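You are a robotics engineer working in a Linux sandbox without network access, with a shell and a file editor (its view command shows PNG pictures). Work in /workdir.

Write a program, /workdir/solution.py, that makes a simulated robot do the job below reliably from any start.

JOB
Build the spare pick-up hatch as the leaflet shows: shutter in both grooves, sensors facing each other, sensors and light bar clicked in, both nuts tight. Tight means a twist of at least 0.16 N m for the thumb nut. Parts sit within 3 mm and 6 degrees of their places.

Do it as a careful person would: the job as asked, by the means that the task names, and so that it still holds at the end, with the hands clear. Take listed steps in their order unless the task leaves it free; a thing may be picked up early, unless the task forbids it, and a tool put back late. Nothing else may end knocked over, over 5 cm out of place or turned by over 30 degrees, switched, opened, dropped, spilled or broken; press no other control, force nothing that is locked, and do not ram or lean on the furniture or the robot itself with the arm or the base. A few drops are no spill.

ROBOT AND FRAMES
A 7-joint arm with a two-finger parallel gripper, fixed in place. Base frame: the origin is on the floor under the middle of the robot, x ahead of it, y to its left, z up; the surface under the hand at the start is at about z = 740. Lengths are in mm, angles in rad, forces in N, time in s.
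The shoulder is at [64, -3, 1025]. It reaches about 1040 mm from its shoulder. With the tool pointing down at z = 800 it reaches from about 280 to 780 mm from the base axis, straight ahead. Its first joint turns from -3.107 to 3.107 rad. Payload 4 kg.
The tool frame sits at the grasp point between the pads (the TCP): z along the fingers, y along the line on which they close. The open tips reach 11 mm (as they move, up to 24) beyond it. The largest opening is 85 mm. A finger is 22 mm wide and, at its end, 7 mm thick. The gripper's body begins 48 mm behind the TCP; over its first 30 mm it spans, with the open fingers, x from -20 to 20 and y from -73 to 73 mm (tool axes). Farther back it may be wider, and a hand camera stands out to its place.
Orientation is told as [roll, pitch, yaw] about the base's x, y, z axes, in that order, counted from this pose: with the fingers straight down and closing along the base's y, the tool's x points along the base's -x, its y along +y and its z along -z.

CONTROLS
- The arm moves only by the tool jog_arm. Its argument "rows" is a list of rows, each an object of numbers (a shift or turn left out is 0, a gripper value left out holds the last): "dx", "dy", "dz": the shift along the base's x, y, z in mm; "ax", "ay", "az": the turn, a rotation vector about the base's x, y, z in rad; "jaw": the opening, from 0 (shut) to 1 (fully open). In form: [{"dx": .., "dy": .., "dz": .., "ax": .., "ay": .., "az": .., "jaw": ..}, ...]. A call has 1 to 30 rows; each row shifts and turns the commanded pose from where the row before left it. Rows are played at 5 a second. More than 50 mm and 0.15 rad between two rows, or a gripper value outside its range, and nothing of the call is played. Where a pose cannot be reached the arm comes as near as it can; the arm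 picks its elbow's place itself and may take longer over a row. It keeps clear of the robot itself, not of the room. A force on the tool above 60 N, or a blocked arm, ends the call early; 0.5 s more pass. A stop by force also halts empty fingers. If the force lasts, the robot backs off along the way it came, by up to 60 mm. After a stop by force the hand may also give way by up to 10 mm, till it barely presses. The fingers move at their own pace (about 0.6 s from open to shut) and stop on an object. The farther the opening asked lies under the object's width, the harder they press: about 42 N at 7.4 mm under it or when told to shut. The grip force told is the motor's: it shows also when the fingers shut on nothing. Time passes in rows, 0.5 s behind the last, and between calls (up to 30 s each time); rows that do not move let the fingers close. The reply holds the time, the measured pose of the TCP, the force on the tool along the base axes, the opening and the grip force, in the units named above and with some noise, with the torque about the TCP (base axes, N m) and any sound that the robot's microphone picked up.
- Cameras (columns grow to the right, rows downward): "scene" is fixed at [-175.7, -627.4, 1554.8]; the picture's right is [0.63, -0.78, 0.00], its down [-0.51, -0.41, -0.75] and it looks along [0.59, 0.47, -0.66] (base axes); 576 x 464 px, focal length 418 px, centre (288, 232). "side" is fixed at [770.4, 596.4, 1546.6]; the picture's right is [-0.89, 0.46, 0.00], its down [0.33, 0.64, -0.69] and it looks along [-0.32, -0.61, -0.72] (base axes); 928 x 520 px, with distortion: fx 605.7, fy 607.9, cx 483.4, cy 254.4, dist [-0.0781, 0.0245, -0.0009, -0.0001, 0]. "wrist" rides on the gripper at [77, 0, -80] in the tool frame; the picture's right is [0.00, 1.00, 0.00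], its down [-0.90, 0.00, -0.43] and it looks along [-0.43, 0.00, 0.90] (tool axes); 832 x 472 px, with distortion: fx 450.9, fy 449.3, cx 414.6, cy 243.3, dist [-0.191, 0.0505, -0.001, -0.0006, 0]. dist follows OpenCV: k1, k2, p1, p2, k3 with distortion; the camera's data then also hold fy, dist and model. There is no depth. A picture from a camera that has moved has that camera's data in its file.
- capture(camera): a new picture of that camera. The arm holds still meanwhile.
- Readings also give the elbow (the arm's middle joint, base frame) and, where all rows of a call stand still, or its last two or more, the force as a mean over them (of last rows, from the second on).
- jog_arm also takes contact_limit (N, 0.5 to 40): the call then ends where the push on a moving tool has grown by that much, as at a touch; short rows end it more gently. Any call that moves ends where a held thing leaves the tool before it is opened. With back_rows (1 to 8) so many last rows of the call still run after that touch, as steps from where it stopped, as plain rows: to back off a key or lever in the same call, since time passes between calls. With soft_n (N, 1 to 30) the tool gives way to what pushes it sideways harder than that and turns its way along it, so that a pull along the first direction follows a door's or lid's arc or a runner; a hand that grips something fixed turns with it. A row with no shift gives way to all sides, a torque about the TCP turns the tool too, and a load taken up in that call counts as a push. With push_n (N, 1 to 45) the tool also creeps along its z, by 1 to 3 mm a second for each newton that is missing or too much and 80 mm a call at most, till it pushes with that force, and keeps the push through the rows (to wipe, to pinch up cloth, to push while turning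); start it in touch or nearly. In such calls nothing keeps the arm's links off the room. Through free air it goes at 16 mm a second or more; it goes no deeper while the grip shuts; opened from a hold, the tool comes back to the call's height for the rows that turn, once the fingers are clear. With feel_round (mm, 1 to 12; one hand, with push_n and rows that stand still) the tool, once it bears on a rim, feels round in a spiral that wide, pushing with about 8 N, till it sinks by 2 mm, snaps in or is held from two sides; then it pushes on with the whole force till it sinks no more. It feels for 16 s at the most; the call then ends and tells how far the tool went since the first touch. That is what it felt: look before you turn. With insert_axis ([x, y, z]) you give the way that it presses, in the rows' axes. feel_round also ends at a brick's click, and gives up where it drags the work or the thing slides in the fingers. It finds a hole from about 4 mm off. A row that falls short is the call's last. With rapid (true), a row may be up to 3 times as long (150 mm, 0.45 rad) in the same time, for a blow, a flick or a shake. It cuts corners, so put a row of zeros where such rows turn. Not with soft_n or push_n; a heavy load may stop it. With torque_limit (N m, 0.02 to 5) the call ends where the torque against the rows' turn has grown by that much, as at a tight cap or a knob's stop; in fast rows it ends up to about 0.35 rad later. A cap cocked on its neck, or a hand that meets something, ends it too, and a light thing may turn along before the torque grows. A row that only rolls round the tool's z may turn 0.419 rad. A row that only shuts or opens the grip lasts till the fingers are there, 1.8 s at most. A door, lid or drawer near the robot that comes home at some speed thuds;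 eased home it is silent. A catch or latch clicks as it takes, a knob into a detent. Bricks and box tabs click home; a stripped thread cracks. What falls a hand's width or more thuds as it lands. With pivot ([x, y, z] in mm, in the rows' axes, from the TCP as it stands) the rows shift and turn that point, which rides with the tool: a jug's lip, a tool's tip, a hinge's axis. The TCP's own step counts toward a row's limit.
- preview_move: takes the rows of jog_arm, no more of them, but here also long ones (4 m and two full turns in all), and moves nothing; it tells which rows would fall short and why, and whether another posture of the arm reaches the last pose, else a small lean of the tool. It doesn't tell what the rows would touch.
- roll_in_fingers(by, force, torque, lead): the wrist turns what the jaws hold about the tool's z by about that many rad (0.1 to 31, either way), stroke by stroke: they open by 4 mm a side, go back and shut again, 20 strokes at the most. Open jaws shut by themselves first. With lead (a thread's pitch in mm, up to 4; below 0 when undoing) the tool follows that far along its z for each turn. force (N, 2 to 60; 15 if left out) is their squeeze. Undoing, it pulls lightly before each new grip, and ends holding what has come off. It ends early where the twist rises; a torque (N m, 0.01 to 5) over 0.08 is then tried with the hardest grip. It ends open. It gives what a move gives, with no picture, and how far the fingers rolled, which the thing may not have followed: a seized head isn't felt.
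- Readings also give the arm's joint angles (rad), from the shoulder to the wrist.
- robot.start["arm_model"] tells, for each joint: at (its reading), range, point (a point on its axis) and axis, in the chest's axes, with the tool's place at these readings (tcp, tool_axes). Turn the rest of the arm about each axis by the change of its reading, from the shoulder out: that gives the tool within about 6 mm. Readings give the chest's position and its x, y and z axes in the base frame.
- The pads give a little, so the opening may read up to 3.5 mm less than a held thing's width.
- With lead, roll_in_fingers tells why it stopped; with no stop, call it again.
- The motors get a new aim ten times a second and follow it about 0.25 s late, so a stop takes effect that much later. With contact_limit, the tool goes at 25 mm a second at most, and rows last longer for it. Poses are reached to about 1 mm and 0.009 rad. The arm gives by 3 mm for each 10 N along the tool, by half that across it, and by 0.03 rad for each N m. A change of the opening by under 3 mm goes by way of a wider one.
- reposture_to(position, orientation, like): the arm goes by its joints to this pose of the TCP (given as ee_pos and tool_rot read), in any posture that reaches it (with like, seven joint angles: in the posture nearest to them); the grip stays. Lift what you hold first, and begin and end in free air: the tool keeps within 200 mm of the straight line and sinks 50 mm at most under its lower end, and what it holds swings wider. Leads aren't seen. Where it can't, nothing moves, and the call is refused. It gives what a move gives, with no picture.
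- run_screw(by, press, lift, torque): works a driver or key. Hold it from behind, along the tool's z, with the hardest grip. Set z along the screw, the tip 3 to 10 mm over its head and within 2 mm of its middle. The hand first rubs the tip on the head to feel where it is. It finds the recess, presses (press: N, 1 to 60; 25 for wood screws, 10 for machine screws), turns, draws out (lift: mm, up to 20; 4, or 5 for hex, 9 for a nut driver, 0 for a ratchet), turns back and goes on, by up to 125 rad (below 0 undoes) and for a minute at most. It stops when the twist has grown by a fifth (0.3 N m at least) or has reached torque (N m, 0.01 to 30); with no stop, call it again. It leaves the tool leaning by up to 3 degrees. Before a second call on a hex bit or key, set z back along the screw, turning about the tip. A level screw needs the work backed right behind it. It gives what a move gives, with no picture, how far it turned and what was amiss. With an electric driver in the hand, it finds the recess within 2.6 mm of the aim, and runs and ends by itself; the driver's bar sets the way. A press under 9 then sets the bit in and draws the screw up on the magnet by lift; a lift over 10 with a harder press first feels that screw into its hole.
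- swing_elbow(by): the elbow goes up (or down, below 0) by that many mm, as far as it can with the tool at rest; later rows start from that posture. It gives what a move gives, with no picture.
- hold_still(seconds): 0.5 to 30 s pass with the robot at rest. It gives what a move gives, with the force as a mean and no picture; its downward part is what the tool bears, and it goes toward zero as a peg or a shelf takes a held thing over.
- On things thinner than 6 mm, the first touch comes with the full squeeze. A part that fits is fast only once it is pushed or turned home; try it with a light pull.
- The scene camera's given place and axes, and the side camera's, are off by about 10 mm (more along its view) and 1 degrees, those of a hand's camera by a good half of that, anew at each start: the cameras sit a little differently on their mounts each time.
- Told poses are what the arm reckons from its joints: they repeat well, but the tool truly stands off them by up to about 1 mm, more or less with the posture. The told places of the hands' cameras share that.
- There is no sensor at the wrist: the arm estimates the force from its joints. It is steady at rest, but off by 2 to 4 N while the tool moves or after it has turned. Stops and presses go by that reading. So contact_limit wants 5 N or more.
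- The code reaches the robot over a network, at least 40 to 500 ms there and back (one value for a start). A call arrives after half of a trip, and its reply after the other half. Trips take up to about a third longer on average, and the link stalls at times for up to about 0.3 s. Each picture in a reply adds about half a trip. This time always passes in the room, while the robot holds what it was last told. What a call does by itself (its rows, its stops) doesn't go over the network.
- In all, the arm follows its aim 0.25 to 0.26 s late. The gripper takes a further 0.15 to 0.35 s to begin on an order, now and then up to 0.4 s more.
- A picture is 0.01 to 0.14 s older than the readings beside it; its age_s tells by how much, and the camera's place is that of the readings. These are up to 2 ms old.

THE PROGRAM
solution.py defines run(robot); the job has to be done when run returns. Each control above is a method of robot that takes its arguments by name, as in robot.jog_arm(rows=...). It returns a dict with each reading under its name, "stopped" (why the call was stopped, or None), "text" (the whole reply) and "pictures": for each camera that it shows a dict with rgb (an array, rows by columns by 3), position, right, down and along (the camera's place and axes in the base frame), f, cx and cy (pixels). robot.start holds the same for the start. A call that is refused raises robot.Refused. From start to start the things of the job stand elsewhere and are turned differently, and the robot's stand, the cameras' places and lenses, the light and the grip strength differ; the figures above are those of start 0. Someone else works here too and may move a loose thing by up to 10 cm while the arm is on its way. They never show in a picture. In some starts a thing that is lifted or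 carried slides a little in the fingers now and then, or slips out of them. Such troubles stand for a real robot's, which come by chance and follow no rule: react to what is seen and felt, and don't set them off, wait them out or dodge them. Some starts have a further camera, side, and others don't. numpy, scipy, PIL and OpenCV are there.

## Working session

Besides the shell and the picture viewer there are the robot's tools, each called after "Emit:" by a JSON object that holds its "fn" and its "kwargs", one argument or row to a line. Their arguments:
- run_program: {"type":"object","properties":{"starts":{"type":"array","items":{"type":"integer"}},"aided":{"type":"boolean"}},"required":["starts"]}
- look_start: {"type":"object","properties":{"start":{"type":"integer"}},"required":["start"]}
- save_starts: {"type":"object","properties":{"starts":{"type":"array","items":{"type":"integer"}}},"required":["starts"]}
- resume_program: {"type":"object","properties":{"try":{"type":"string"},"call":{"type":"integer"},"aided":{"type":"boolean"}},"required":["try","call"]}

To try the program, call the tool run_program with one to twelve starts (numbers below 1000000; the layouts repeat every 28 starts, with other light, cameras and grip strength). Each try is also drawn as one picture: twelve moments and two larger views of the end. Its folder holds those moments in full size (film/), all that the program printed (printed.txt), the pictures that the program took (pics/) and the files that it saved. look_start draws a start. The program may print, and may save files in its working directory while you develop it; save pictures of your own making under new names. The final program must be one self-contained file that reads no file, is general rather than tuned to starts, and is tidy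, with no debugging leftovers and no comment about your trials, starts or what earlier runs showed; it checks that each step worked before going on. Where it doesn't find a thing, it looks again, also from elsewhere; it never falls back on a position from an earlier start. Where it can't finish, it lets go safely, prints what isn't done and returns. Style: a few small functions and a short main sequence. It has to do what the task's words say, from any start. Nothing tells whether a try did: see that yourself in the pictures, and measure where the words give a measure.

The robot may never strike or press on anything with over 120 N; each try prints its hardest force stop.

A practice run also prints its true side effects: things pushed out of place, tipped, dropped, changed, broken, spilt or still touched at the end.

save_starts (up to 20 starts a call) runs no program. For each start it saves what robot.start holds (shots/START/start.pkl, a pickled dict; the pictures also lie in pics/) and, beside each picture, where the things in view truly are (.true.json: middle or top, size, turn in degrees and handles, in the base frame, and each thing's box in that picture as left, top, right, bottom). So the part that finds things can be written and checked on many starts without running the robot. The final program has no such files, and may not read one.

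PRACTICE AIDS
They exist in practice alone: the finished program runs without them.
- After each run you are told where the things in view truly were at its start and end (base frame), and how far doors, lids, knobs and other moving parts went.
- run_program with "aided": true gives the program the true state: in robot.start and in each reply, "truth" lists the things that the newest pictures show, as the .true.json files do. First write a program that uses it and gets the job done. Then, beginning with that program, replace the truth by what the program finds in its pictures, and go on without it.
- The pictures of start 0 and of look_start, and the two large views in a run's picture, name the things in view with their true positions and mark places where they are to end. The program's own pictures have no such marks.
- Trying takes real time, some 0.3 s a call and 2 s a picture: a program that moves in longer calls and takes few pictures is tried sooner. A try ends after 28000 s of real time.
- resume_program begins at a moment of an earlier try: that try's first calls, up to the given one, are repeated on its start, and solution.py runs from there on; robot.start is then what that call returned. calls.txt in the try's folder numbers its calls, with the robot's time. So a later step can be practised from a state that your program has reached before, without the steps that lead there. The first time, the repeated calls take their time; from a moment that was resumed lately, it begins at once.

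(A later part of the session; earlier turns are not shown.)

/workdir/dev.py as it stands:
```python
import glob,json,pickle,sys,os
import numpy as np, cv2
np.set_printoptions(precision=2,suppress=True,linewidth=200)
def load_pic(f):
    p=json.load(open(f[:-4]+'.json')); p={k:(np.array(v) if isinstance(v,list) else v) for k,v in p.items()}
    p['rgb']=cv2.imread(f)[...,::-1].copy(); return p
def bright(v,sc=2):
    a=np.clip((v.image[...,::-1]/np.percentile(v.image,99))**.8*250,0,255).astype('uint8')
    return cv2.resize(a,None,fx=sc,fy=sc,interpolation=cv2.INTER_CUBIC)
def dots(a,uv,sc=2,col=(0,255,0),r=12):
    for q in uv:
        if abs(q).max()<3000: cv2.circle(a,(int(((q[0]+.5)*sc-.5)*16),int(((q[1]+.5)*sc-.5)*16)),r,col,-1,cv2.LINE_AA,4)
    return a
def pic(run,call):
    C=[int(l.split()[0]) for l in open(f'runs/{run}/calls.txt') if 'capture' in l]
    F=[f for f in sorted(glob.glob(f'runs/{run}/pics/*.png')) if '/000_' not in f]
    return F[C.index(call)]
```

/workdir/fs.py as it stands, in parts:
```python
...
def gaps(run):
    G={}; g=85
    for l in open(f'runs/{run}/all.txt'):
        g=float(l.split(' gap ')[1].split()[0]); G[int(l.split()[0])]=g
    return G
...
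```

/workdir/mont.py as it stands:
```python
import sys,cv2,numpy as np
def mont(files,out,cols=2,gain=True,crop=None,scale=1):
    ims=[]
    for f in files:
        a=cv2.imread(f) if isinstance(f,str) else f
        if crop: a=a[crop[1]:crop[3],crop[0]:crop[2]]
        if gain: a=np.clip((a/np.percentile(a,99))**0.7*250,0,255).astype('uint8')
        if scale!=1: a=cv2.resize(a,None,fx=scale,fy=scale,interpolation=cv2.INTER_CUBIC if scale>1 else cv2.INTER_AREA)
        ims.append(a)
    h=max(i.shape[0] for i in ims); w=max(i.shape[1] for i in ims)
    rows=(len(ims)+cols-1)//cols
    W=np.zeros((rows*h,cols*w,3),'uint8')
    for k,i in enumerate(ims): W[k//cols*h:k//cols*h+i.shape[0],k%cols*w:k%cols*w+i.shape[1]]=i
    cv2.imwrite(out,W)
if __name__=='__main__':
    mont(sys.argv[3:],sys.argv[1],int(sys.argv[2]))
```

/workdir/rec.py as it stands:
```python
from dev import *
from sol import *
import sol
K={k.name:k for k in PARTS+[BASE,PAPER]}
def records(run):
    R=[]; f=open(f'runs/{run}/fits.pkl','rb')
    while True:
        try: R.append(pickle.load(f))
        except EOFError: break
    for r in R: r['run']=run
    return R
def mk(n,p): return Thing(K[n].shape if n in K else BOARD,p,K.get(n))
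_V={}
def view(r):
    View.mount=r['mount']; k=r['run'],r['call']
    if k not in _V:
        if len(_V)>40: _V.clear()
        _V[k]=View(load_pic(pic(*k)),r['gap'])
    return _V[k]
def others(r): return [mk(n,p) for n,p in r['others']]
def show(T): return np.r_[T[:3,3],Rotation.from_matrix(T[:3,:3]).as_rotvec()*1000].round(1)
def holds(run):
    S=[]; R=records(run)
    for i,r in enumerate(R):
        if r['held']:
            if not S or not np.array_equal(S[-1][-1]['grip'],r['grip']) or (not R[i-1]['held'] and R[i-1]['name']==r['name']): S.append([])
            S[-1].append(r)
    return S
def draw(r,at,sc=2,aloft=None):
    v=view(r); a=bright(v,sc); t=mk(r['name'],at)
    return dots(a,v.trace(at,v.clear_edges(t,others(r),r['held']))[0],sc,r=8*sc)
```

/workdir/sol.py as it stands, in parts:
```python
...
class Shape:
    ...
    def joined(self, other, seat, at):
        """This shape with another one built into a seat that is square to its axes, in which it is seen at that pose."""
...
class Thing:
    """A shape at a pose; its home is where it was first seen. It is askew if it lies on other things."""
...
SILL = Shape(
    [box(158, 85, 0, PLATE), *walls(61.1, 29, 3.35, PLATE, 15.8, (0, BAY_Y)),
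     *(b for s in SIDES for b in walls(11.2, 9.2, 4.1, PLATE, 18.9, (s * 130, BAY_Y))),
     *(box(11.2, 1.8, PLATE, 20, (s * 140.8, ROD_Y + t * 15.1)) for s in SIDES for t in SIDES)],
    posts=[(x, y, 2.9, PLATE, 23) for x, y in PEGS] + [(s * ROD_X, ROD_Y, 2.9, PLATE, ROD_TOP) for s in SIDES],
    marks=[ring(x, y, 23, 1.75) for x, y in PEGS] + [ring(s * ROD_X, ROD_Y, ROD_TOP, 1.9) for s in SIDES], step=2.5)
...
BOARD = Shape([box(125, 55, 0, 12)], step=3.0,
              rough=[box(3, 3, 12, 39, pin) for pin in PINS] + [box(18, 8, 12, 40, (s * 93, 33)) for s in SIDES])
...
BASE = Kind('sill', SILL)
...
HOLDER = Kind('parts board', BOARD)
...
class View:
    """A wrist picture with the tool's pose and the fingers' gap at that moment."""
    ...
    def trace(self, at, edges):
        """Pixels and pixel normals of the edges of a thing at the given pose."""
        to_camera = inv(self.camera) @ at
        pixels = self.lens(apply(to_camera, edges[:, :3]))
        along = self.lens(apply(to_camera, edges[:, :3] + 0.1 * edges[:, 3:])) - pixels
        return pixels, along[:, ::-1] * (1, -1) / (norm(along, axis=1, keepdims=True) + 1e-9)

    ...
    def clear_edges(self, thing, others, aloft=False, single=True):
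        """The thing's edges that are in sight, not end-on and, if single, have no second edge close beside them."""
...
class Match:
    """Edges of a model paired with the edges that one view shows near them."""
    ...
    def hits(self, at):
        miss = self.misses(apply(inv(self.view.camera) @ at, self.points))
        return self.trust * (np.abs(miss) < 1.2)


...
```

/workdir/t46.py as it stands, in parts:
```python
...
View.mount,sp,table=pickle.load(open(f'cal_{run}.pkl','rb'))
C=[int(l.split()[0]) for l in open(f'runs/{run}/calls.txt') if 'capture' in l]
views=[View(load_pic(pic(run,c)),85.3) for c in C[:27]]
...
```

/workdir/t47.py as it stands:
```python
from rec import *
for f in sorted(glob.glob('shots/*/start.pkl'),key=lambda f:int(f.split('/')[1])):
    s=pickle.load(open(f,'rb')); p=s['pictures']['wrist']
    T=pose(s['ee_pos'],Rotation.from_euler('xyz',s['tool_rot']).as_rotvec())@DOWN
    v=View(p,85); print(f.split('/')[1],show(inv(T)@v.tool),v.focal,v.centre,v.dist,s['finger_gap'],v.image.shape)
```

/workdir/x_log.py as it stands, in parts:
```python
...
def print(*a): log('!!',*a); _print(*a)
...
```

```bash
cd /workdir && python t47.py | tail -12; cat > t48.py <<'E'
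from rec import *
# told camera vs ee_pos over a run
for run in sys.argv[1:]:
    A={}
    for l in open(f'runs/{run}/all.txt'):
        n=int(l.split()[0]); A[n]=np.array(eval(l[l.index('['):l.index(']')+1]))
    C=[int(l.split()[0]) for l in open(f'runs/{run}/calls.txt') if 'capture' in l]
    out=[]
    for c in C[::6]:
        if c-1 in A:
            v=View(load_pic(pic(run,c)),85); d=v.tool[:3,3]-A[c-1]; out.append(np.r_[c,d,v.tool[:3,:3].T@d])
    print(run); print(np.array(out).round(1))
E
python t48.py 034_start308; grep -h "^things" runs/0{2[5-9],3}*/log.txt | sed 's/.*table/table/' | sort | uniq | head -50
```

```text
300 [ 0.8  1.1 -0.   1.2 -0.6 -1.1] [450.9 449.3] [414.6 243.3] [-0.19  0.05 -0.   -0.    0.  ] 85.2 (472, 832, 3)
301 [-0.1 -0.9 -0.2 -0.1  0.   1.2] [450.9 449.3] [414.6 243.3] [-0.19  0.05 -0.   -0.    0.  ] 85.1 (472, 832, 3)
302 [ 1.1 -0.5 -0.2 -0.1 -0.7  0.7] [450.9 449.3] [414.6 243.3] [-0.19  0.05 -0.   -0.    0.  ] 85.1 (472, 832, 3)
303 [-1.2  0.1 -0.1 -2.7 -1.   0.4] [450.9 449.3] [414.6 243.3] [-0.19  0.05 -0.   -0.    0.  ] 85.1 (472, 832, 3)
304 [ 0.6  0.5 -0.2 -0.1 -0.7  0.3] [450.9 449.3] [414.6 243.3] [-0.19  0.05 -0.   -0.    0.  ] 85.2 (472, 832, 3)
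305 [ 0.5  1.3 -0.  -2.4 -0.  -0.2] [450.9 449.3] [414.6 243.3] [-0.19  0.05 -0.   -0.    0.  ] 85.3 (472, 832, 3)
306 [ 0.6  0.6  0.1  0.8  0.3 -0.8] [450.9 449.3] [414.6 243.3] [-0.19  0.05 -0.   -0.    0.  ] 85.3 (472, 832, 3)
307 [ 0.6 -1.1 -0.1  0.1  0.  -1.7] [450.9 449.3] [414.6 243.3] [-0.19  0.05 -0.   -0.    0.  ] 85.2 (472, 832, 3)
308 [-2.  -1.1  4.3 -0.8  0.5 -0.9] [450.9 449.3] [414.6 243.3] [-0.19  0.05 -0.   -0.    0.  ] 85.3 (472, 832, 3)
309 [ 0.9  0.1 -0.1 -0.2  0.1  0.3] [450.9 449.3] [414.6 243.3] [-0.19  0.05 -0.   -0.    0.  ] 85.2 (472, 832, 3)
310 [-0.6  1.1  0.1  1.6  0.8  0.6] [450.9 449.3] [414.6 243.3] [-0.19  0.05 -0.   -0.    0.  ] 85.3 (472, 832, 3)
311 [ 0.4 -1.3  0.3 -0.4 -1.1 -1.5] [450.9 449.3] [414.6 243.3] [-0.19  0.05 -0.   -0.    0.  ] 85.3 (472, 832, 3)
034_start308
[[  5.    0.5  -1.6  -4.6  -2.1   0.6   4.4]
 [ 17.    0.7  -0.3  -4.7  -2.5  -0.6   4. ]
 [ 30.   -0.2  -0.9  -4.8  -2.8   0.2   3.9]
 [ 43.    0.1  -2.5  -4.1  -2.6   0.8   4. ]
 [ 55.   -0.4  -0.8  -4.9  -2.6  -0.8   4.2]
 [ 74.   -2.6  -1.1  -4.   -2.7   0.8   4. ]
 [ 93.   -0.4   1.5  -3.8  -1.5   0.2   3.8]
 [111.   -0.3   0.6  -3.9  -1.3   0.3   3.7]
 [131.   -3.   -1.   -3.2  -2.2   0.7   3.9]
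 [152.   -3.1  -0.9  -3.7  -2.1   0.6   4.5]
 [178.   -2.3  -0.9  -4.1  -2.4   0.7   4.1]
 [197.   -0.5   1.1  -3.9  -1.2   0.4   3.9]
 [214.   -1.   -2.8  -3.7  -3.   -0.    3.7]
 [232.    0.    1.1  -3.9  -1.   -0.2   3.9]
 [246.   -0.3   1.2  -3.7  -1.2   0.2   3.7]
 [271.   -0.3  -1.1  -4.8  -3.   -0.5   3.9]
 [289.   -0.    1.3  -4.2  -1.3  -0.1   4.2]
 [309.   -1.4  -0.6  -4.3  -2.3   0.4   4. ]
 [325.   -1.3  -0.8  -4.   -2.1   0.7   3.7]
 [346.   -0.2  -1.2  -4.4  -3.    0.2   3.5]
 [374.   -1.5  -0.8  -4.5  -2.3   0.8   4.2]
 [391.   -1.   -3.1  -4.8  -3.2  -0.4   4.8]
 [410.   -2.2  -1.   -4.1  -2.3   0.8   4.1]
 [428.   -2.1  -1.1  -4.   -2.2   0.9   4.1]
 [446.   -2.2  -1.   -4.1  -2.3   0.7   4.1]
 [466.   -1.6   0.8  -3.9  -1.7   0.4   3.9]
 [486.   -2.6  -0.8  -3.8  -2.7   0.5   3.8]]
table 737.5242067068256 mount [ -2.5   1.6 -13.8  -5.6 -17.    1.9]
table 738.5770240558551 mount [ 0.6 -1.1  4.6 -0.8 14.7 -1.7]
table 739.0813868417155 mount [-0.9  0.4 -9.4 -3.3  4.8  2.7]
table 739.4465610505544 mount [ -3.8  -2.9  -0.2   6.6 -11.    8.2]
table 739.5872768251825 mount [1.1 0.3 5.7 4.  7.9 2.8]
table 739.5899691932309 mount [-5.5 -1.  -0.3  8.2 -1.8 -5.4]
table 739.6240514326527 mount [-3.2  2.4 -4.9  2.4  3.3  2.4]
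table 739.6638324169911 mount [ 1.  -3.7  2.2 -8.4  0.2  0.2]
table 739.6887780690419 mount [-6.   1.4  7.5  0.9 -1.9 -4.6]
table 739.7007877099618 mount [ -3.6  -5.4  -4.6   4.9  -1.9 -11.1]
table 739.7014948448787 mount [1.1 0.3 5.7 4.2 7.9 2.7]
table 739.7136843296306 mount [ -2.    0.3   2.5   1.   -1.5 -10.4]
table 739.8531908395789 mount [-2.3  3.7  7.6 -0.9 -0.  -0.4]
table 739.9066094163838 mount [ 0.3 -0.4 -3.7  5.1 -5.8  6.5]
table 739.9201283390596 mount [ 2.   0.7  2.   1.5  8.5 -0.2]
table 739.9477915823725 mount [-1.7 -4.1 -0.6 -2.  11.  12.5]
table 740.0 mount [  0.9   1.6   2.7 -10.6   4.6 -10.9]
table 740.0 mount [ -0.3   1.9  -8.8   2.7 -11.4   1.3]
table 740.0 mount [ -0.4  -3.2   2.9  14.6  11.8 -14. ]
table 740.0 mount [ 1.4 -0.8  4.1  4.  -0.   0.9]
table 740.0 mount [ 4.5 -3.1 -5.2  2.8  2.5  0. ]
table 740.0 mount [ 4.8  0.8  4.4  0.7  4.1 -3.8]
table 740.0 mount [ 6.9  0.   0.1  1.3  6.8 -7.1]
table 740.0 mount [ 8.   6.  -5.6 -2.  -6.8  7.3]
table 740.0 mount [-0.1  3.7 -7.1 -4.6 -0.7  6.7]
table 740.0 mount [-0.5  3.7  5.9  5.3 -7.8 -1.5]
table 740.0 mount [-1.6 -2.9  7.2 -8.4  4.3 -4.9]
table 740.0 mount [3.8 4.1 6.4 1.7 5.4 6.6]
table 740.0226264258735 mount [-2.5  1.2 -2.9 -7.9  0.  10.5]
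table 740.0892427253619 mount [ 2.3 -4.5 12.3 -1.7  4.8 -2.4]
table 740.1180773732938 mount [-2.5  6.3  0.9 -3.  -3.1 -4.5]
table 740.2261772715922 mount [  8.3   6.5 -13.9  -1.   10.9   1.2]
table 740.2594018103507 mount [ 0.5 -1.2 -6.  -1.  10.2 -0.4]
table 740.2785840707548 mount [  2.4  -3.2   1.5 -14.3  12.7   3.9]
table 740.3188598160068 mount [ 0.5 -1.2 -6.  -0.7 10.2 -0.4]
table 740.3860483707304 mount [ 2.3  1.7 -6.7 -5.1  6.3 -8.3]
table 740.4342768786768 mount [-0.6 -0.1 -5.8  3.4 -7.5 -5.9]
table 740.4458660735324 mount [ 0.4 -0.4 -3.7  5.1 -6.5  7. ]
table 740.528236812103 mount [  0.9   2.   -7.2   0.1   5.7 -10.4]
table 740.5631992483293 mount [ 2.6  1.3 -7.2 -0.2 -3.3  1.5]
table 740.5752904134847 mount [ 3.1  1.1  1.4 -4.6  6.4 -7.2]
table 740.6281528141961 mount [ 1.5 -2.9 -7.2 -6.  -3.2  0.5]
table 740.6465754480358 mount [-4.7  3.5 -6.4  0.8  4.9  0.7]
table 740.6599135067802 mount [-5.   0.1  2.4  5.  -0.1  9. ]
table 740.7012233781559 mount [ 6.1 -0.8  5.2  1.3  9.5  7.1]
table 740.7508529577008 mount [-3.7  4.3  0.8 -8.6 -4.5 -4.9]
table 740.7942617798776 mount [  0.4   2.1 -10.3  -3.9 -12.5  -3.6]
table 740.8031649402077 mount [-3.8 -1.9  2.9 -0.6 -1.1  1.6]
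table 740.9785613214908 mount [-7.   4.7 -1.8  6.5 -0.1 10.8]
table 741.028970541822 mount [-4.6 -0.5  2.3 11.6 -8.  -5.3]
```

```bash
cd /workdir && python t48.py 034_start300 032_start75; cat > t49.py <<'E'
from rec import *
for run in sys.argv[1:]:
    A={}
    for l in open(f'runs/{run}/all.txt'):
        n=int(l.split()[0]); A[n]=np.array(eval(l[l.index('['):l.index(']')+1]))
    C=[int(l.split()[0]) for l in open(f'runs/{run}/calls.txt') if 'capture' in l]
    D=[];M=[]
    for c in C:
        if c-1 in A:
            p=json.load(open(pic(run,c)[:-4]+'.json')); p['rgb']=np.zeros((8,8,3))
            v=View(p,85); D.append(v.tool[:3,3]-A[c-1]); M.append(np.c_[v.tool[:3,:3],np.eye(3)])
    for n in (9,len(D)):
        x=np.linalg.lstsq(np.vstack(M[:n]+[np.diag([.02,.02,.02,.1,.1,2])]),np.r_[np.concatenate(D[:n]),np.zeros(6)],rcond=None)[0]
        r=(np.vstack(M[:n])@x-np.concatenate(D[:n])).reshape(-1,3)
        print(run,n,'m,b',x,'res',r.std(axis=0))
E
python t49.py 034_start308 034_start300 $(ls runs | grep '^03[12]')
```

```text
034_start300
[[  5.   -1.2   0.5   0.   -0.8  -0.8  -0.6]
 [ 17.   -0.6   1.    0.3   1.2  -0.1   0.2]
 [ 35.   -1.    1.    0.4  -1.    1.1  -0.4]
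 [ 54.   -1.    1.    0.1   0.8  -1.1   0.2]
 [ 72.   -1.1   1.2   0.2  -1.2   1.2  -0.2]
 [ 93.   -1.1   1.    0.1  -1.   -1.    0.4]
 [114.   -1.1   1.5   0.6   1.1   1.5  -0.6]
 [133.   -0.9   1.1   0.3  -1.1   0.9  -0.3]
 [157.   -1.3   1.1   0.2  -1.    1.3  -0.2]
 [182.   -0.8   0.7   0.    0.7  -0.8  -0. ]
 [200.   -0.8   1.    0.    0.7  -1.   -0. ]
 [217.   -0.9   0.9  -0.2   0.5  -1.2   0.2]
 [237.   -1.    1.4   0.3  -1.3   1.   -0.3]
 [254.   -1.2   1.3   0.2  -1.3   1.2  -0.2]
 [273.   -1.1   1.1  -0.1  -1.1  -1.1   0.1]
 [294.   -1.2   1.1   0.2  -1.6   0.1  -0.2]
 [314.   -0.9   0.9  -0.1  -0.9   0.9  -0.1]]
032_start75
[[  5.   -0.4   0.6   0.1   0.5  -0.6  -0. ]
 [ 17.   -0.1   0.8   0.3   0.4   0.8   0. ]
 [ 35.   -0.5   0.6   0.2  -0.7  -0.3  -0.2]
 [ 53.   -0.6   0.6   0.1   0.2  -0.8  -0.1]
 [ 71.   -0.4   0.7  -0.2   0.3  -0.7   0.2]
 [ 89.   -0.3   0.6   0.    0.6   0.4  -0. ]
 [114.   -0.6   1.    0.   -1.1  -0.5  -0.1]
 [138.   -0.6   0.9  -0.2  -1.   -0.4   0.2]
 [157.   -0.4   0.5   0.4   0.2  -0.6  -0.4]
 [175.   -0.3   0.7   0.3   0.6   0.5  -0.3]
 [193.   -0.1   0.9   0.4   0.5  -0.7  -0.4]
 [210.   -0.6   0.8  -0.1  -0.9  -0.3   0.1]
 [231.   -0.2   0.5   0.2  -0.4   0.4  -0.2]
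 [252.   -0.5   0.8   0.3   0.4  -0.9  -0.3]
 [272.   -0.3   0.6   0.1   0.5  -0.4  -0.1]]
034_start308 9 m,b [-2.06 -0.22  4.17 -0.04 -0.89  0.  ] res [0.25 0.14 0.12]
034_start308 160 m,b [-2.12 -0.11  4.03 -0.16 -0.87  0.01] res [0.2  0.17 0.2 ]
034_start300 9 m,b [-0.09  0.26 -0.12 -1.06  1.09 -0.  ] res [0.11 0.17 0.15]
034_start300 99 m,b [-0.06  0.11 -0.04 -0.95  1.02  0.06] res [0.19 0.19 0.17]
031_start109 9 m,b [-0.31  0.11 -0.16  0.03  1.16 -0.  ] res [0.13 0.2  0.26]
031_start109 90 m,b [-0.17  0.08  0.03  0.12  1.17  0.07] res [0.16 0.25 0.25]
031_start61 9 m,b [ 0.   -0.01 -0.1   0.99  0.57  0.  ] res [0.14 0.13 0.11]
031_start61 66 m,b [-0.14 -0.02 -0.15  0.81  0.71 -0.03] res [0.2  0.25 0.26]
031_start68 9 m,b [-0.35 -0.   -0.16 -0.33  1.22  0.  ] res [0.11 0.2  0.22]
031_start68 119 m,b [-0.05  0.02 -0.15 -0.33  1.19 -0.1 ] res [0.21 0.24 0.37]
031_start69 9 m,b [-0.25 -0.01 -0.08 -0.97  0.37  0.  ] res [0.07 0.15 0.13]
031_start69 81 m,b [-0.12  0.11 -0.12 -0.99  0.35 -0.02] res [0.2  0.18 0.22]
031_start73 9 m,b [-0.05  0.11 -0.1   0.01  0.86 -0.  ] res [0.1  0.11 0.13]
031_start73 84 m,b [-0.06  0.04 -0.06 -0.03  0.94  0.01] res [0.16 0.17 0.16]
031_start78 9 m,b [-0.21  0.02 -0.25  0.91 -0.99 -0.  ] res [0.14 0.18 0.15]
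031_start78 49 m,b [-0.13 -0.11 -0.08  0.94 -0.99  0.07] res [0.17 0.18 0.33]
031_start80 9 m,b [-0.05  0.06 -0.04  0.77  0.79  0.  ] res [0.15 0.13 0.11]
031_start80 100 m,b [-0.08  0.06 -0.08  0.72  0.86 -0.01] res [0.16 0.15 0.17]
031_start83 9 m,b [-0.19 -0.16 -0.02  0.27  1.17 -0.  ] res [0.12 0.13 0.16]
031_start83 74 m,b [-0.1  -0.16 -0.09  0.25  1.11 -0.01] res [0.14 0.19 0.24]
032_start106 9 m,b [-0.11 -0.01 -0.15  0.83 -0.46 -0.  ] res [0.17 0.24 0.2 ]
032_start106 89 m,b [-0.07 -0.04 -0.1   0.87 -0.51  0.02] res [0.18 0.2  0.31]
032_start137 9 m,b [ 0.11 -0.01 -0.14  0.54  0.74  0.  ] res [0.11 0.13 0.15]
032_start137 94 m,b [-0.09  0.01  0.02  0.48  0.77  0.09] res [0.16 0.15 0.17]
032_start29 9 m,b [-0.12 -0.14 -0.14 -0.4  -0.89 -0.  ] res [0.24 0.08 0.21]
032_start29 112 m,b [-0.13 -0.02 -0.24 -0.57 -0.81 -0.1 ] res [0.21 0.19 0.24]
032_start30 9 m,b [-0.   -0.13 -0.04 -0.21 -1.09 -0.  ] res [0.17 0.12 0.22]
032_start30 105 m,b [-0.07  0.07 -0.07 -0.37 -1.09 -0.  ] res [0.17 0.17 0.18]
032_start31 9 m,b [-0.01 -0.12 -0.13  1.69  0.01  0.  ] res [0.15 0.17 0.2 ]
032_start31 91 m,b [-0.12 -0.08  0.09  1.62 -0.04  0.12] res [0.16 0.15 0.23]
032_start37 9 m,b [-0.28 -0.17 -0.09 -0.38  1.08  0.  ] res [0.18 0.09 0.24]
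032_start37 98 m,b [-0.1  -0.08 -0.05 -0.46  1.09  0.06] res [0.19 0.27 0.26]
032_start49 9 m,b [ 0.03 -0.09 -0.14 -0.57  0.78 -0.  ] res [0.17 0.09 0.14]
032_start49 101 m,b [-0.05 -0.06 -0.1  -0.66  0.96  0.01] res [0.2  0.17 0.21]
032_start51 9 m,b [-0.22  0.06 -0.09  0.38  1.    0.  ] res [0.17 0.21 0.15]
032_start51 141 m,b [-0.13 -0.   -0.12  0.46  0.98 -0.03] res [0.17 0.23 0.24]
032_start54 9 m,b [-0.16 -0.08 -0.03 -1.09 -0.48  0.  ] res [0.15 0.15 0.18]
032_start54 190 m,b [-0.11 -0.05 -0.04 -1.21 -0.48  0.09] res [0.2  0.2  0.21]
032_start64 9 m,b [-0.12 -0.05 -0.06  0.2  -0.96  0.  ] res [0.17 0.16 0.13]
032_start64 97 m,b [-0.1   0.06 -0.11  0.19 -0.98 -0.06] res [0.16 0.15 0.18]
032_start75 9 m,b [-0.13  0.   -0.2  -0.35  0.69 -0.  ] res [0.1  0.2  0.14]
032_start75 89 m,b [-0.09 -0.02 -0.12 -0.39  0.7  -0.07] res [0.17 0.14 0.21]
032_start89 9 m,b [-0.09 -0.15 -0.14 -0.47  1.08  0.  ] res [0.07 0.18 0.13]
032_start89 96 m,b [-0.11  0.05 -0.09 -0.64  1.03  0.03] res [0.19 0.18 0.18]
```

Emit:
{"fn": "save_starts", "kwargs": {
  "starts": [400,401,402,403,404,405,406,407,408,409,410,411,412,413,414,415,416,417,418,419]
}}

```text
shots/400: start.pkl, pics/000_scene.true.json, pics/000_wrist.true.json, pics/000_side.true.json
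shots/401: start.pkl, pics/000_scene.true.json, pics/000_wrist.true.json, pics/000_side.true.json
shots/402: start.pkl, pics/000_scene.true.json, pics/000_wrist.true.json, pics/000_side.true.json
shots/403: start.pkl, pics/000_scene.true.json, pics/000_wrist.true.json, pics/000_side.true.json
shots/404: start.pkl, pics/000_scene.true.json, pics/000_wrist.true.json, pics/000_side.true.json
shots/405: start.pkl, pics/000_scene.true.json, pics/000_wrist.true.json, pics/000_side.true.json
shots/406: start.pkl, pics/000_scene.true.json, pics/000_wrist.true.json, pics/000_side.true.json
shots/407: start.pkl, pics/000_scene.true.json, pics/000_wrist.true.json, pics/000_side.true.json
shots/408: start.pkl, pics/000_scene.true.json, pics/000_wrist.true.json, pics/000_side.true.json
shots/409: start.pkl, pics/000_scene.true.json, pics/000_wrist.true.json, pics/000_side.true.json
shots/410: start.pkl, pics/000_scene.true.json, pics/000_wrist.true.json, pics/000_side.true.json
shots/411: start.pkl, pics/000_scene.true.json, pics/000_wrist.true.json, pics/000_side.true.json
shots/412: start.pkl, pics/000_scene.true.json, pics/000_wrist.true.json, pics/000_side.true.json
shots/413: start.pkl, pics/000_scene.true.json, pics/000_wrist.true.json, pics/000_side.true.json
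shots/414: start.pkl, pics/000_scene.true.json, pics/000_wrist.true.json, pics/000_side.true.json
shots/415: start.pkl, pics/000_scene.true.json, pics/000_wrist.true.json, pics/000_side.true.json
shots/416: start.pkl, pics/000_scene.true.json, pics/000_wrist.true.json, pics/000_side.true.json
shots/417: start.pkl, pics/000_scene.true.json, pics/000_wrist.true.json, pics/000_side.true.json
shots/418: start.pkl, pics/000_scene.true.json, pics/000_wrist.true.json, pics/000_side.true.json
shots/419: start.pkl, pics/000_scene.true.json, pics/000_wrist.true.json, pics/000_side.true.json
```

Emit:
{"fn": "save_starts", "kwargs": {
  "starts": [420,421,422,423,424,425,426,427,428,429,430,431,432,433,434,435,436,437,438,439]
}}

```text
shots/420: start.pkl, pics/000_scene.true.json, pics/000_wrist.true.json, pics/000_side.true.json
shots/421: start.pkl, pics/000_scene.true.json, pics/000_wrist.true.json, pics/000_side.true.json
shots/422: start.pkl, pics/000_scene.true.json, pics/000_wrist.true.json, pics/000_side.true.json
shots/423: start.pkl, pics/000_scene.true.json, pics/000_wrist.true.json, pics/000_side.true.json
shots/424: start.pkl, pics/000_scene.true.json, pics/000_wrist.true.json, pics/000_side.true.json
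shots/425: start.pkl, pics/000_scene.true.json, pics/000_wrist.true.json, pics/000_side.true.json
shots/426: start.pkl, pics/000_scene.true.json, pics/000_wrist.true.json, pics/000_side.true.json
shots/427: start.pkl, pics/000_scene.true.json, pics/000_wrist.true.json, pics/000_side.true.json
shots/428: start.pkl, pics/000_scene.true.json, pics/000_wrist.true.json, pics/000_side.true.json
shots/429: start.pkl, pics/000_scene.true.json, pics/000_wrist.true.json, pics/000_side.true.json
shots/430: start.pkl, pics/000_scene.true.json, pics/000_wrist.true.json, pics/000_side.true.json
shots/431: start.pkl, pics/000_scene.true.json, pics/000_wrist.true.json, pics/000_side.true.json
shots/432: start.pkl, pics/000_scene.true.json, pics/000_wrist.true.json, pics/000_side.true.json
shots/433: start.pkl, pics/000_scene.true.json, pics/000_wrist.true.json, pics/000_side.true.json
shots/434: start.pkl, pics/000_scene.true.json, pics/000_wrist.true.json, pics/000_side.true.json
shots/435: start.pkl, pics/000_scene.true.json, pics/000_wrist.true.json, pics/000_side.true.json
shots/436: start.pkl, pics/000_scene.true.json, pics/000_wrist.true.json, pics/000_side.true.json
shots/437: start.pkl, pics/000_scene.true.json, pics/000_wrist.true.json, pics/000_side.true.json
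shots/438: start.pkl, pics/000_scene.true.json, pics/000_wrist.true.json, pics/000_side.true.json
shots/439: start.pkl, pics/000_scene.true.json, pics/000_wrist.true.json, pics/000_side.true.json
```

Emit:
{"fn": "save_starts", "kwargs": {
  "starts": [440,441,442,443,444,445,446,447,448,449,450,451,452,453,454,455,456,457,458,459]
}}

```text
shots/440: start.pkl, pics/000_scene.true.json, pics/000_wrist.true.json, pics/000_side.true.json
shots/441: start.pkl, pics/000_scene.true.json, pics/000_wrist.true.json, pics/000_side.true.json
shots/442: start.pkl, pics/000_scene.true.json, pics/000_wrist.true.json, pics/000_side.true.json
shots/443: start.pkl, pics/000_scene.true.json, pics/000_wrist.true.json, pics/000_side.true.json
shots/444: start.pkl, pics/000_scene.true.json, pics/000_wrist.true.json, pics/000_side.true.json
shots/445: start.pkl, pics/000_scene.true.json, pics/000_wrist.true.json, pics/000_side.true.json
shots/446: start.pkl, pics/000_scene.true.json, pics/000_wrist.true.json, pics/000_side.true.json
shots/447: start.pkl, pics/000_scene.true.json, pics/000_wrist.true.json, pics/000_side.true.json
shots/448: start.pkl, pics/000_scene.true.json, pics/000_wrist.true.json, pics/000_side.true.json
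shots/449: start.pkl, pics/000_scene.true.json, pics/000_wrist.true.json, pics/000_side.true.json
shots/450: start.pkl, pics/000_scene.true.json, pics/000_wrist.true.json, pics/000_side.true.json
shots/451: start.pkl, pics/000_scene.true.json, pics/000_wrist.true.json, pics/000_side.true.json
shots/452: start.pkl, pics/000_scene.true.json, pics/000_wrist.true.json, pics/000_side.true.json
shots/453: start.pkl, pics/000_scene.true.json, pics/000_wrist.true.json, pics/000_side.true.json
shots/454: start.pkl, pics/000_scene.true.json, pics/000_wrist.true.json, pics/000_side.true.json
shots/455: start.pkl, pics/000_scene.true.json, pics/000_wrist.true.json, pics/000_side.true.json
shots/456: start.pkl, pics/000_scene.true.json, pics/000_wrist.true.json, pics/000_side.true.json
shots/457: start.pkl, pics/000_scene.true.json, pics/000_wrist.true.json, pics/000_side.true.json
shots/458: start.pkl, pics/000_scene.true.json, pics/000_wrist.true.json, pics/000_side.true.json
shots/459: start.pkl, pics/000_scene.true.json, pics/000_wrist.true.json, pics/000_side.true.json
```

```bash
cd /workdir && python t47.py | awk '$1>=400' | cut -c1-130 | sed 's/\[-0.19.*\] 85/ 85/'
```

```text
400 [-0.6  1.1 -0.2 -0.4  0.7 -1.4] [450.9 449.3] [414.6 243.3]  85.1 (472, 832, 3)
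401 [ 1.1 -1.   0.1  1.4 -0.5  1.7] [450.9 449.3] [414.6 243.3]  85.1 (472, 832, 3)
402 [-1.   1.1 -0.3  1.  -2.  -2.4] [450.9 449.3] [414.6 243.3]  85.2 (472, 832, 3)
403 [ 0.3 -1.   0.2  1.5  0.3  1.4] [450.9 449.3] [414.6 243.3]  85.3 (472, 832, 3)
404 [-0.6  1.2 -0.2 -0.7 -0.4  1.6] [450.9 449.3] [414.6 243.3]  85.1 (472, 832, 3)
405 [ 0.4 -1.  -0.1  0.3 -1.4  0.3] [450.9 449.3] [414.6 243.3]  85.3 (472, 832, 3)
406 [ 0.3 -0.6 -0.2 -1.6 -1.6 -2.2] [450.9 449.3] [414.6 243.3]  85.2 (472, 832, 3)
407 [-0.8 -1.  -0.3  1.4 -0.8 -0.6] [450.9 449.3] [414.6 243.3]  85.1 (472, 832, 3)
408 [ 0.8  0.5  0.   2.   0.8 -0.7] [450.9 449.3] [414.6 243.3]  85.1 (472, 832, 3)
409 [-0.9  0.4 -0.  -0.1 -0.6 -1. ] [450.9 449.3] [414.6 243.3]  85.1 (472, 832, 3)
410 [-0.9 -1.3 -0.2 -0.4 -1.2 -0.2] [450.9 449.3] [414.6 243.3]  85.1 (472, 832, 3)
411 [-0.   0.9 -0.   0.6 -0.3  0.1] [450.9 449.3] [414.6 243.3]  85.2 (472, 832, 3)
412 [-0.4  0.6 -0.2 -0.3 -1.1 -1.4] [450.9 449.3] [414.6 243.3]  85.3 (472, 832, 3)
413 [-1.4  0.4  0.1 -2.   0.2  0.2] [450.9 449.3] [414.6 243.3]  85.2 (472, 832, 3)
414 [ 0.6  0.6 -0.   1.8 -0.4 -0.1] [450.9 449.3] [414.6 243.3]  85.2 (472, 832, 3)
415 [-1.3 -0.6 -0.3 -1.  -1.1  0.4] [450.9 449.3] [414.6 243.3]  85.3 (472, 832, 3)
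416 [-1.  -0.7  0.   1.3 -0.4 -0.2] [450.9 449.3] [414.6 243.3]  85.1 (472, 832, 3)
417 [ 0.4 -1.  -0.  -0.8 -1.9 -0.5] [450.9 449.3] [414.6 243.3]  85.3 (472, 832, 3)
418 [-1.2  0.4 -0.1 -0.8 -0.9 -0.9] [450.9 449.3] [414.6 243.3]  85.1 (472, 832, 3)
419 [-1.1  0.8 -0.2 -0.2 -0.9  1.7] [450.9 449.3] [414.6 243.3]  85.2 (472, 832, 3)
420 [-0.4  1.4 -0.  -1.   2.2 -0.5] [450.9 449.3] [414.6 243.3]  85.2 (472, 832, 3)
421 [-1.4  0.1 -0.1 -0.2 -1.5 -1. ] [450.9 449.3] [414.6 243.3]  85.0 (472, 832, 3)
422 [ 1.1 -0.5 -0.1  1.3  0.4 -1.8] [450.9 449.3] [414.6 243.3]  85.1 (472, 832, 3)
423 [-1.7 -0.6  0.7 -0.6 -2.2  0.8] [450.9 449.3] [414.6 243.3]  85.2 (472, 832, 3)
424 [-1.5  0.2 -0.3 -1.  -0.3 -0.5] [450.9 449.3] [414.6 243.3]  85.1 (472, 832, 3)
425 [ 0.   0.5  0.  -0.9 -1.   1.8] [450.9 449.3] [414.6 243.3]  85.1 (472, 832, 3)
426 [-1.   1.  -0.1 -0.2 -1.9 -0.5] [450.9 449.3] [414.6 243.3]  85.3 (472, 832, 3)
427 [ 1.4 -0.1 -0.5  0.9 -1.8 -0.6] [450.9 449.3] [414.6 243.3]  85.3 (472, 832, 3)
428 [ 0.4 -1.3  0.1  0.6 -0.1  0.6] [450.9 449.3] [414.6 243.3]  85.1 (472, 832, 3)
429 [ 0.6  1.2 -0.1  0.6  1.1  0. ] [450.9 449.3] [414.6 243.3]  85.1 (472, 832, 3)
430 [ 0.4 -1.2 -0.3 -0.6 -1.4 -1.9] [450.9 449.3] [414.6 243.3]  85.3 (472, 832, 3)
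431 [ 1.  -0.5 -0.1  0.7 -0.5  0.3] [450.9 449.3] [414.6 243.3]  85.2 (472, 832, 3)
432 [-0.9 -0.5  0.2  0.7  1.6  1.4] [450.9 449.3] [414.6 243.3]  85.2 (472, 832, 3)
433 [-0.1 -1.4 -0.3 -0.4 -0.6 -0.7] [450.9 449.3] [414.6 243.3]  85.2 (472, 832, 3)
434 [-0.8  0.4  0.3  1.9  0.3  0.2] [450.9 449.3] [414.6 243.3]  85.2 (472, 832, 3)
435 [ 0.7 -0.7 -0.1  0.4 -1.1 -1.6] [450.9 449.3] [414.6 243.3]  85.1 (472, 832, 3)
436 [ 0.3  1.1 -0.1 -1.  -0.7 -0. ] [450.9 449.3] [414.6 243.3]  85.2 (472, 832, 3)
437 [ 1.  -0.1 -0.  -0.8 -1.5 -0.2] [450.9 449.3] [414.6 243.3]  85.2 (472, 832, 3)
438 [-0.9  0.9 -0.2 -0.2 -1.1  0.2] [450.9 449.3] [414.6 243.3]  85.2 (472, 832, 3)
439 [ 0.4 -0.8  0.2 -1.2  2.   0.2] [450.9 449.3] [414.6 243.3]  85.1 (472, 832, 3)
440 [-1.2 -0.   0.   0.2  1.5  0.5] [450.9 449.3] [414.6 243.3]  85.1 (472, 832, 3)
441 [ 0.6 -0.5 -0.2  2.   1.3 -2.1] [450.9 449.3] [414.6 243.3]  85.3 (472, 832, 3)
442 [-1.2  0.1 -0.2 -0.9  0.5 -0.3] [450.9 449.3] [414.6 243.3]  85.3 (472, 832, 3)
443 [ 0.4  0.9 -0.  -1.3 -0.4  0.5] [450.9 449.3] [414.6 243.3]  85.2 (472, 832, 3)
444 [ 0.5  1.3  0.3 -0.1  0.2  0.3] [450.9 449.3] [414.6 243.3]  85.2 (472, 832, 3)
445 [-0.2  1.1 -0.1  1.2  1.8  0.6] [450.9 449.3] [414.6 243.3]  85.1 (472, 832, 3)
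446 [ 0.  -1.2  0.2  0.5 -0.8  0.3] [450.9 449.3] [414.6 243.3]  85.1 (472, 832, 3)
447 [-1.2  0.1 -0.1 -1.  -1.7  1.6] [450.9 449.3] [414.6 243.3]  85.2 (472, 832, 3)
448 [-0.   0.9  0.1 -0.4 -0.4  1. ] [450.9 449.3] [414.6 243.3]  85.2 (472, 832, 3)
449 [ 1.1 -0.6  0.3  0.4 -0.8 -2.5] [450.9 449.3] [414.6 243.3]  85.2 (472, 832, 3)
450 [-1.3  1.   0.   0.1 -0.9  0.1] [450.9 449.3] [414.6 243.3]  85.2 (472, 832, 3)
451 [ 0.6 -1.4 -0.2  1.8 -2.2  1.1] [450.9 449.3] [414.6 243.3]  85.1 (472, 832, 3)
452 [-0.6 -0.8  0.1 -2.1 -1.4 -0.8] [450.9 449.3] [414.6 243.3]  85.1 (472, 832, 3)
453 [ 0.3  0.9 -0.  -0.5 -0.3 -0.1] [450.9 449.3] [414.6 243.3]  85.1 (472, 832, 3)
454 [ 0.3 -1.1 -0.1  0.9 -1.3 -1.2] [450.9 449.3] [414.6 243.3]  85.1 (472, 832, 3)
455 [-0.   0.8 -0.1  2.1 -1.7 -1.2] [450.9 449.3] [414.6 243.3]  85.2 (472, 832, 3)
456 [-1.   0.7  0.3  1.1  0.9 -1.8] [450.9 449.3] [414.6 243.3]  85.2 (472, 832, 3)
457 [-0.1 -1.4 -0.  -0.1 -0.3 -0.1] [450.9 449.3] [414.6 243.3]  85.3 (472, 832, 3)
458 [-1.1  0.8  0.2 -1.6  0.9 -0.4] [450.9 449.3] [414.6 243.3]  85.2 (472, 832, 3)
459 [ 0.9  0.2  0.  -0.8 -0.6 -1.8] [450.9 449.3] [414.6 243.3]  85.2 (472, 832, 3)
```

```bash
cd /workdir && cut -c1-200 runs/034_start300/log.txt | grep -v '^  File\|^    [a-z~^]' | sed -n 2,30p; cut -c1-200 runs/034_start300/log.txt | sed -n '/== head bar/,/== thumb/p'; for s in 300 301 302 303 304 305 306 307 309 310 311; do echo "-- $s"; cat runs/033_start$s/printed.txt; done
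```

```text
== bay grid [ 389.6 -472.1  740.1   -0.1    0.2 1952.8] call 21 t 37.2
  take w 56.0 80.0 tool [ 0.   0.  25.5] axis [ 0.  0. -1.] wrist [577.87   0.87  -0.23]
  #26 fit bay grid 0.93 [  0.3   1.4  -0.   -0.1  -0.  -14.5] true-est [ 1.3 -1.5  0.1] tilt 0
  #30 memo 0.00 2471 [0.1 0.1 1.2] true-est [ 1.  -0.8  0.4] tilt 0
  #33 hold [-0.1 -0.2 -1.5] true-est [ 1.  -0.9  0.2] tilt 0
  #33 fit sill 0.62 [ 0.1 -0.   0.3  0.5 -0.1  0.2] true-est [ 0.7 -1.3 -0.2] tilt 0
  #35 hold [-0.1 -0.2 -1.7] true-est [ 0.5 -0.9  1. ] tilt 1
  #35 fit sill 0.41 [ 0.  -0.1  0.3  0.1 -0.3  0.6] true-est [ 0.7 -1.4 -0.2] tilt 0
!! bay grid: the sill is not where it was
found again sill call 54 [  481.8   -96.5   739.9    -0.1     0.9 -1594.2] up [0. 0. 1.] askew False [([483.0, -97.0, 839.0], 0, [740.0, 937.0])]
found again bay grid call 61 [ 388.7 -472.5  740.    -0.2    0.2 1951.4] up [0. 0. 1.] askew False [([389.0, -474.0, 746.0], 0, [740.0, 752.0])]
== bay grid [ 388.7 -472.5  740.    -0.2    0.2 1951.4] call 61 t 163.1
  take w 56.0 80.0 tool [ 0.   0.  25.5] axis [ 0.  0. -1.] wrist [577.67   0.87  -0.23]
  #65 fit bay grid 0.90 [ 0.2  0.6  0.   0.1 -0.1 -4.8] true-est [ 1.8 -0.3 -0. ] tilt 0
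  #69 memo 0.00 2401 [0.3 0.3 1.2] true-est [ 1.5 -0.4  0.3] tilt 0
  #72 hold [-0.1 -0.2 -0.1] true-est [ 1.1 -1.4 -0. ] tilt 0
  #72 fit sill 0.47 [-0.3  0.   0.3  0.3 -0.5  1.3] true-est [ 0.8 -1.2 -0.2] tilt 0
  #74 hold [-0.  -0.2  0.7] true-est [ 0.8 -1.1  0.4] tilt 0
  #74 fit sill 0.80 [ 0.1 -0.   0.4  0.4 -0.9  0.8] true-est [ 0.8 -1.2 -0.1] tilt 0
  #77 hold [-0.  -0.1  2.4] true-est [ 1.1 -0.4  0. ] tilt 0
  lower to -3: -0.0 [-0.1 -0.8 -0.  -1.  -0.3  0.2] F [0.8, -1.3, 4.1]
  #80 fit sill 0.60 [ 0.2  0.   0.2  0.4 -0.1 -1.7] true-est [ 0.6 -1.2 -0.3] tilt 0
  #80 fit bay grid 0.96 [-0.2 -0.4  0.2  0.3 -1.4 -1.6] true-est [ 0.8 -0.8  0. ] tilt 0
  seated [   0.2  -17.6   12.8    2.2    0.4 3140. ]
== cup rail [ 495.2 -595.5  740.     0.     0.   909. ] call 80 t 198.2
  take w 16.0 40.0 tool [ 8.1  0.  31. ] axis [-0.42  0.   -0.91] wrist [712.6    1.31   1.54]
  #84 fit cup rail 0.97 [-0.8  1.5  0.1 -0.  -0.  -2.4] true-est [-0.3  0.8  0.7] tilt 0
  #89 memo 0.00 331 [0.  0.  0.1] true-est [0.8 1.4 0.4] tilt 0
  #93 hold [0.  0.  0.2] true-est [ 1.1  0.7 -0.9] tilt 0
== head bar [ 416.3 -322.7  740.1   -0.3   -0.  3058.8] call 237 t 498.4
  take w 26.0 50.0 tool [ 0.   0.  27.2] axis [ 0.  0. -1.] wrist [483.47   0.64   0.65]
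  #240 fit head bar 0.85 [-0.  -0.2  0.   0.   0.1 -5.5] true-est [0.8 1.4 0.7] tilt 0
  #244 memo 0.00 1122 [-0.  -0.   0.1] true-est [ 0.5  0.5 -0.4] tilt 0
  #247 hold [ 0.  -0.1  0.2] true-est [ 1.8 -1.   0.5] tilt 0
  #247 fit sill 0.89 [-0.1  0.2 -0.  -0.2 -0.   0. ] true-est [ 0.7 -1.1 -0.5] tilt 0
  #249 hold [ 0.  -0.1  0.2] true-est [ 1.8 -1.1 -0. ] tilt 0
  #249 fit sill 0.86 [-0.1 -0.1 -0.  -0.4  0.  -0.2] true-est [ 0.8 -1.3 -0.5] tilt 0
  #252 hold [-0.  -0.1  0.2] true-est [ 1.3 -0.5 -0.3] tilt 3
  lower to 11: 13.7 [  0.1   0.3  11.7  -1.  -12.9   4. ] F [1.4, -2.8, 3.4]
  #254 hold [-0.  -0.3  0.4] true-est [ 1.6 -1.4 -0.2] tilt 3
  lower to -3: 11.4 [  0.4   0.1   9.8  -1.  -10.7   5.6] F [-0.2, -1.7, 0.3]
   #255 jog_ 3 {'push_n': 9, 'feel_round': 3, 'insert_axis': [0, 0, -1]} 534.0 [548.5, -97.1, 940.4] F [-1.0, 0.0, -1.0] T [-0.02, -0.16, -0.09] gap 25.9 38.8 the tool went since the first touch: [0.7
  #257 hold [-0.9  0.4 81.1] true-est [ 2.1 -0.6 -0.2] tilt 0
  lower to -3: 2.0 [ 1.9 -0.6  0.6  1.6 -8.7 -3.3] F [-0.4, 0.1, 0.4]
  #261 fit sill 0.87 [ 0.3  0.1  0.1 -0.7 -0.2 -0.1] true-est [ 0.5 -1.2 -0.4] tilt 0
  #261 fit head bar 0.59 [ 0.2  0.1  0.  -0.1  0.4 -1.8] true-est [ 0.3 -1.2  0.1] tilt 0
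  seated [  -0.2   64.9  172.6   -0.7   -0.1 3139.8]
== thumb nut [ 358.7  -13.5  740.     0.    -0.  1019.3] call 261 t 541.1
-- 300
receiver: the fingers missed it
head bar: it does not sit in its place
The hatch is built.
-- 301
cup rail: it is not where it was seen
The hatch is built.
-- 302
bay grid: the fingers missed it
door guide: stopped in row 8: the held thing left the tool; the commanded pose is now the measured one
head bar: the arm did not get where it was sent
The hatch is built.
-- 303
cup rail: stopped in row 11: the held thing left the tool; the commanded pose is now the measured one
The hatch is built.
-- 304
The hatch is built.
-- 305
cup rail: stopped in row 1: the held thing left the tool; the commanded pose is now the measured one
sender: stopped in row 10: the held thing left the tool; the commanded pose is now the measured one
door guide: it has slipped out of the fingers
door guide: it does not go into its place
The hatch is built.
-- 306
sender: it has slipped out of the fingers
sender: it is not where it was seen
sender: it is not where it was seen
sender: it is not where it was seen
The hatch is built.
-- 307
bay grid: stopped in row 25: the held thing left the tool; the commanded pose is now the measured one
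bay grid: it does not go into its place
thumb nut: the fingers missed it
The hatch is built.
-- 309
bay grid: the fingers missed it
The hatch is built.
-- 310
The hatch is built.
-- 311
The hatch is built.
```

```bash
cd /workdir && grep -h "^!!" runs/0{2[7-9],3[0-2]}*/log.txt | sed 's/[0-9.]\+/N/g' | sort | uniq -c | sort -rn | head -50; ls runs | grep -c '^0\(2[7-9]\|3[0-2]\)'
```

```text
     29 !! The hatch is builtN
      9 !! sender: it is not where it was seen
      9 !! head bar: it does not sit in its place
      8 !! door guide: there is no way to take it
      8 !! door guide: it is not where it was seen
      7 !! cup rail: dropped
      6 !! head bar: the sill is not where it was
      6 !! door guide: stopped in row N: the held thing left the tool; the commanded pose is now the measured one
      6 !! door guide: dropped
      5 !! cup rail: stopped in row N: the held thing left the tool; the commanded pose is now the measured one
      5 !! bay grid: stopped in row N: the held thing left the tool; the commanded pose is now the measured one
      4 !! thumb nut: stopped in row N: the held thing left the tool; the commanded pose is now the measured one
      4 !! shutter: it does not go into its place
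      4 !! cup rail: there is no way to take it
      4 !! cup rail: the fingers missed it
      4 !! cup rail: no grip leads to its place
      4 !! bay grid: dropped
      3 !! thumb nut: the arm did not get where it was sent
      3 !! sender: dropped
      3 !! receiver: dropped
      3 !! bay grid: the fingers missed it
      2 !! thumb nut: the fingers missed it
      2 !! thumb nut: dropped
      2 !! sender: stopped in row N: the held thing left the tool; the commanded pose is now the measured one
      2 !! head bar: dropped
      2 !! cup rail: it is not where it was seen
      2 !! Stopped: the cup rail could not be put in its placeN Not built in: cup rail, sender, receiver, door guide, door guide, shutter, head bar, thumb nut, thumb nut, light bar
      1 !! thumb nut: it is not where it was seen
      1 !! shutter: stopped in row N: the held thing left the tool; the commanded pose is now the measured one
      1 !! shutter: it is not where it was seen
      1 !! sender: the fingers missed it
      1 !! sender: it has slipped out of the fingers
      1 !! receiver: the fingers missed it
      1 !! receiver: it is not where it was seen
      1 !! light bar: stopped in row N: the held thing left the tool; the commanded pose is now the measured one
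      1 !! light bar: dropped
      1 !! head bar: stopped in row N: the held thing left the tool; the commanded pose is now the measured one
      1 !! door guide: it has slipped out of the fingers
      1 !! door guide: it does not go into its place
      1 !! Stopped: the sender could not be put in its placeN Not built in: sender, receiver, door guide, door guide, shutter, head bar, thumb nut, thumb nut, light bar
      1 !! Stopped: the head bar could not be put in its placeN Not built in: head bar, thumb nut, thumb nut, light bar
      1 !! Stopped: the door guide could not be put in its placeN Not built in: door guide, shutter, head bar, thumb nut, thumb nut, light bar
      1 !! Stopped: the arm did not get where it was sentN Not built in: shutter, head bar, thumb nut, thumb nut, light bar
      1 !! Stopped: the arm did not get where it was sentN Not built in: door guide, door guide, shutter, head bar, thumb nut, thumb nut, light bar
      1 !! GIVEN UP thumb nut stopped in row N: the arm was blocked (arm near the robot's body); the commanded pose is now the measured one
      1 !! GIVEN UP shutter no shutter is to be seen
      1 !! GIVEN UP sender no sender is to be seen
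      1 !! GIVEN UP head bar no head bar is to be seen
      1 !! GIVEN UP door guide the door guide could not be put in its place
      1 !! GIVEN UP cup rail no cup rail is to be seen
48
```

```bash
cd /workdir && cat > t50.py <<'E'
from rec import *
from mont import mont
def sill_of(r):
    sh=SILL
    for n,at in r['seated']:
        k=K[n]; seats=[s for ss in k.seats for s in ss]
        seat=min(seats,key=lambda s:norm(s-at)); sh=sh.joined(k.shape,seat,at)
    return sh
def things(r):
    sh=sill_of(r); out=[]
    for n,p in r['others']:
        out.append(Thing(sh,p,BASE) if n=='sill' else Thing(BOARD,p,HOLDER) if n=='parts board' else mk(n,p))
    me=Thing(sh,r['new'],BASE) if r['name']=='sill' else Thing(BOARD,r['new'],HOLDER) if r['name']=='parts board' else mk(r['name'],r['new'])
    return me,out
def drawn(r,sc=2):
    v=view(r); me,ot=things(r); a=bright(v,sc); e=v.clear_edges(me,ot); m=Match(v,me.pose,e,2); h=m.hits(me.pose); px=v.trace(me.pose,e)[0]
    dots(a,px[h>.5],sc,(0,255,0),24); dots(a,px[h<=.5],sc,(0,0,255),24); return a
if __name__=='__main__':
    fs=[]
    for a in sys.argv[1:]:
        run,c,n=a.split(':'); r=[r for r in records(run) if r['call']==int(c) and r['name'].startswith(n) and r['what']=='refit'][0]
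        print(a,r['support']); f=f'v/b{len(fs)}.png'; cv2.imwrite(f,cv2.resize(drawn(r),None,fx=.5,fy=.5,interpolation=cv2.INTER_AREA)); fs.append(f)
    mont(fs,'v/a.png',2)
E
python t50.py 034_start300:35:sill 034_start300:72:sill 034_start300:261:head 034_start300:80:sill
```

```text
034_start300:35:sill 0.41238377045514485
034_start300:72:sill 0.4676473547464379
034_start300:261:head 0.5851732252016442
034_start300:80:sill 0.5969103887948802
```

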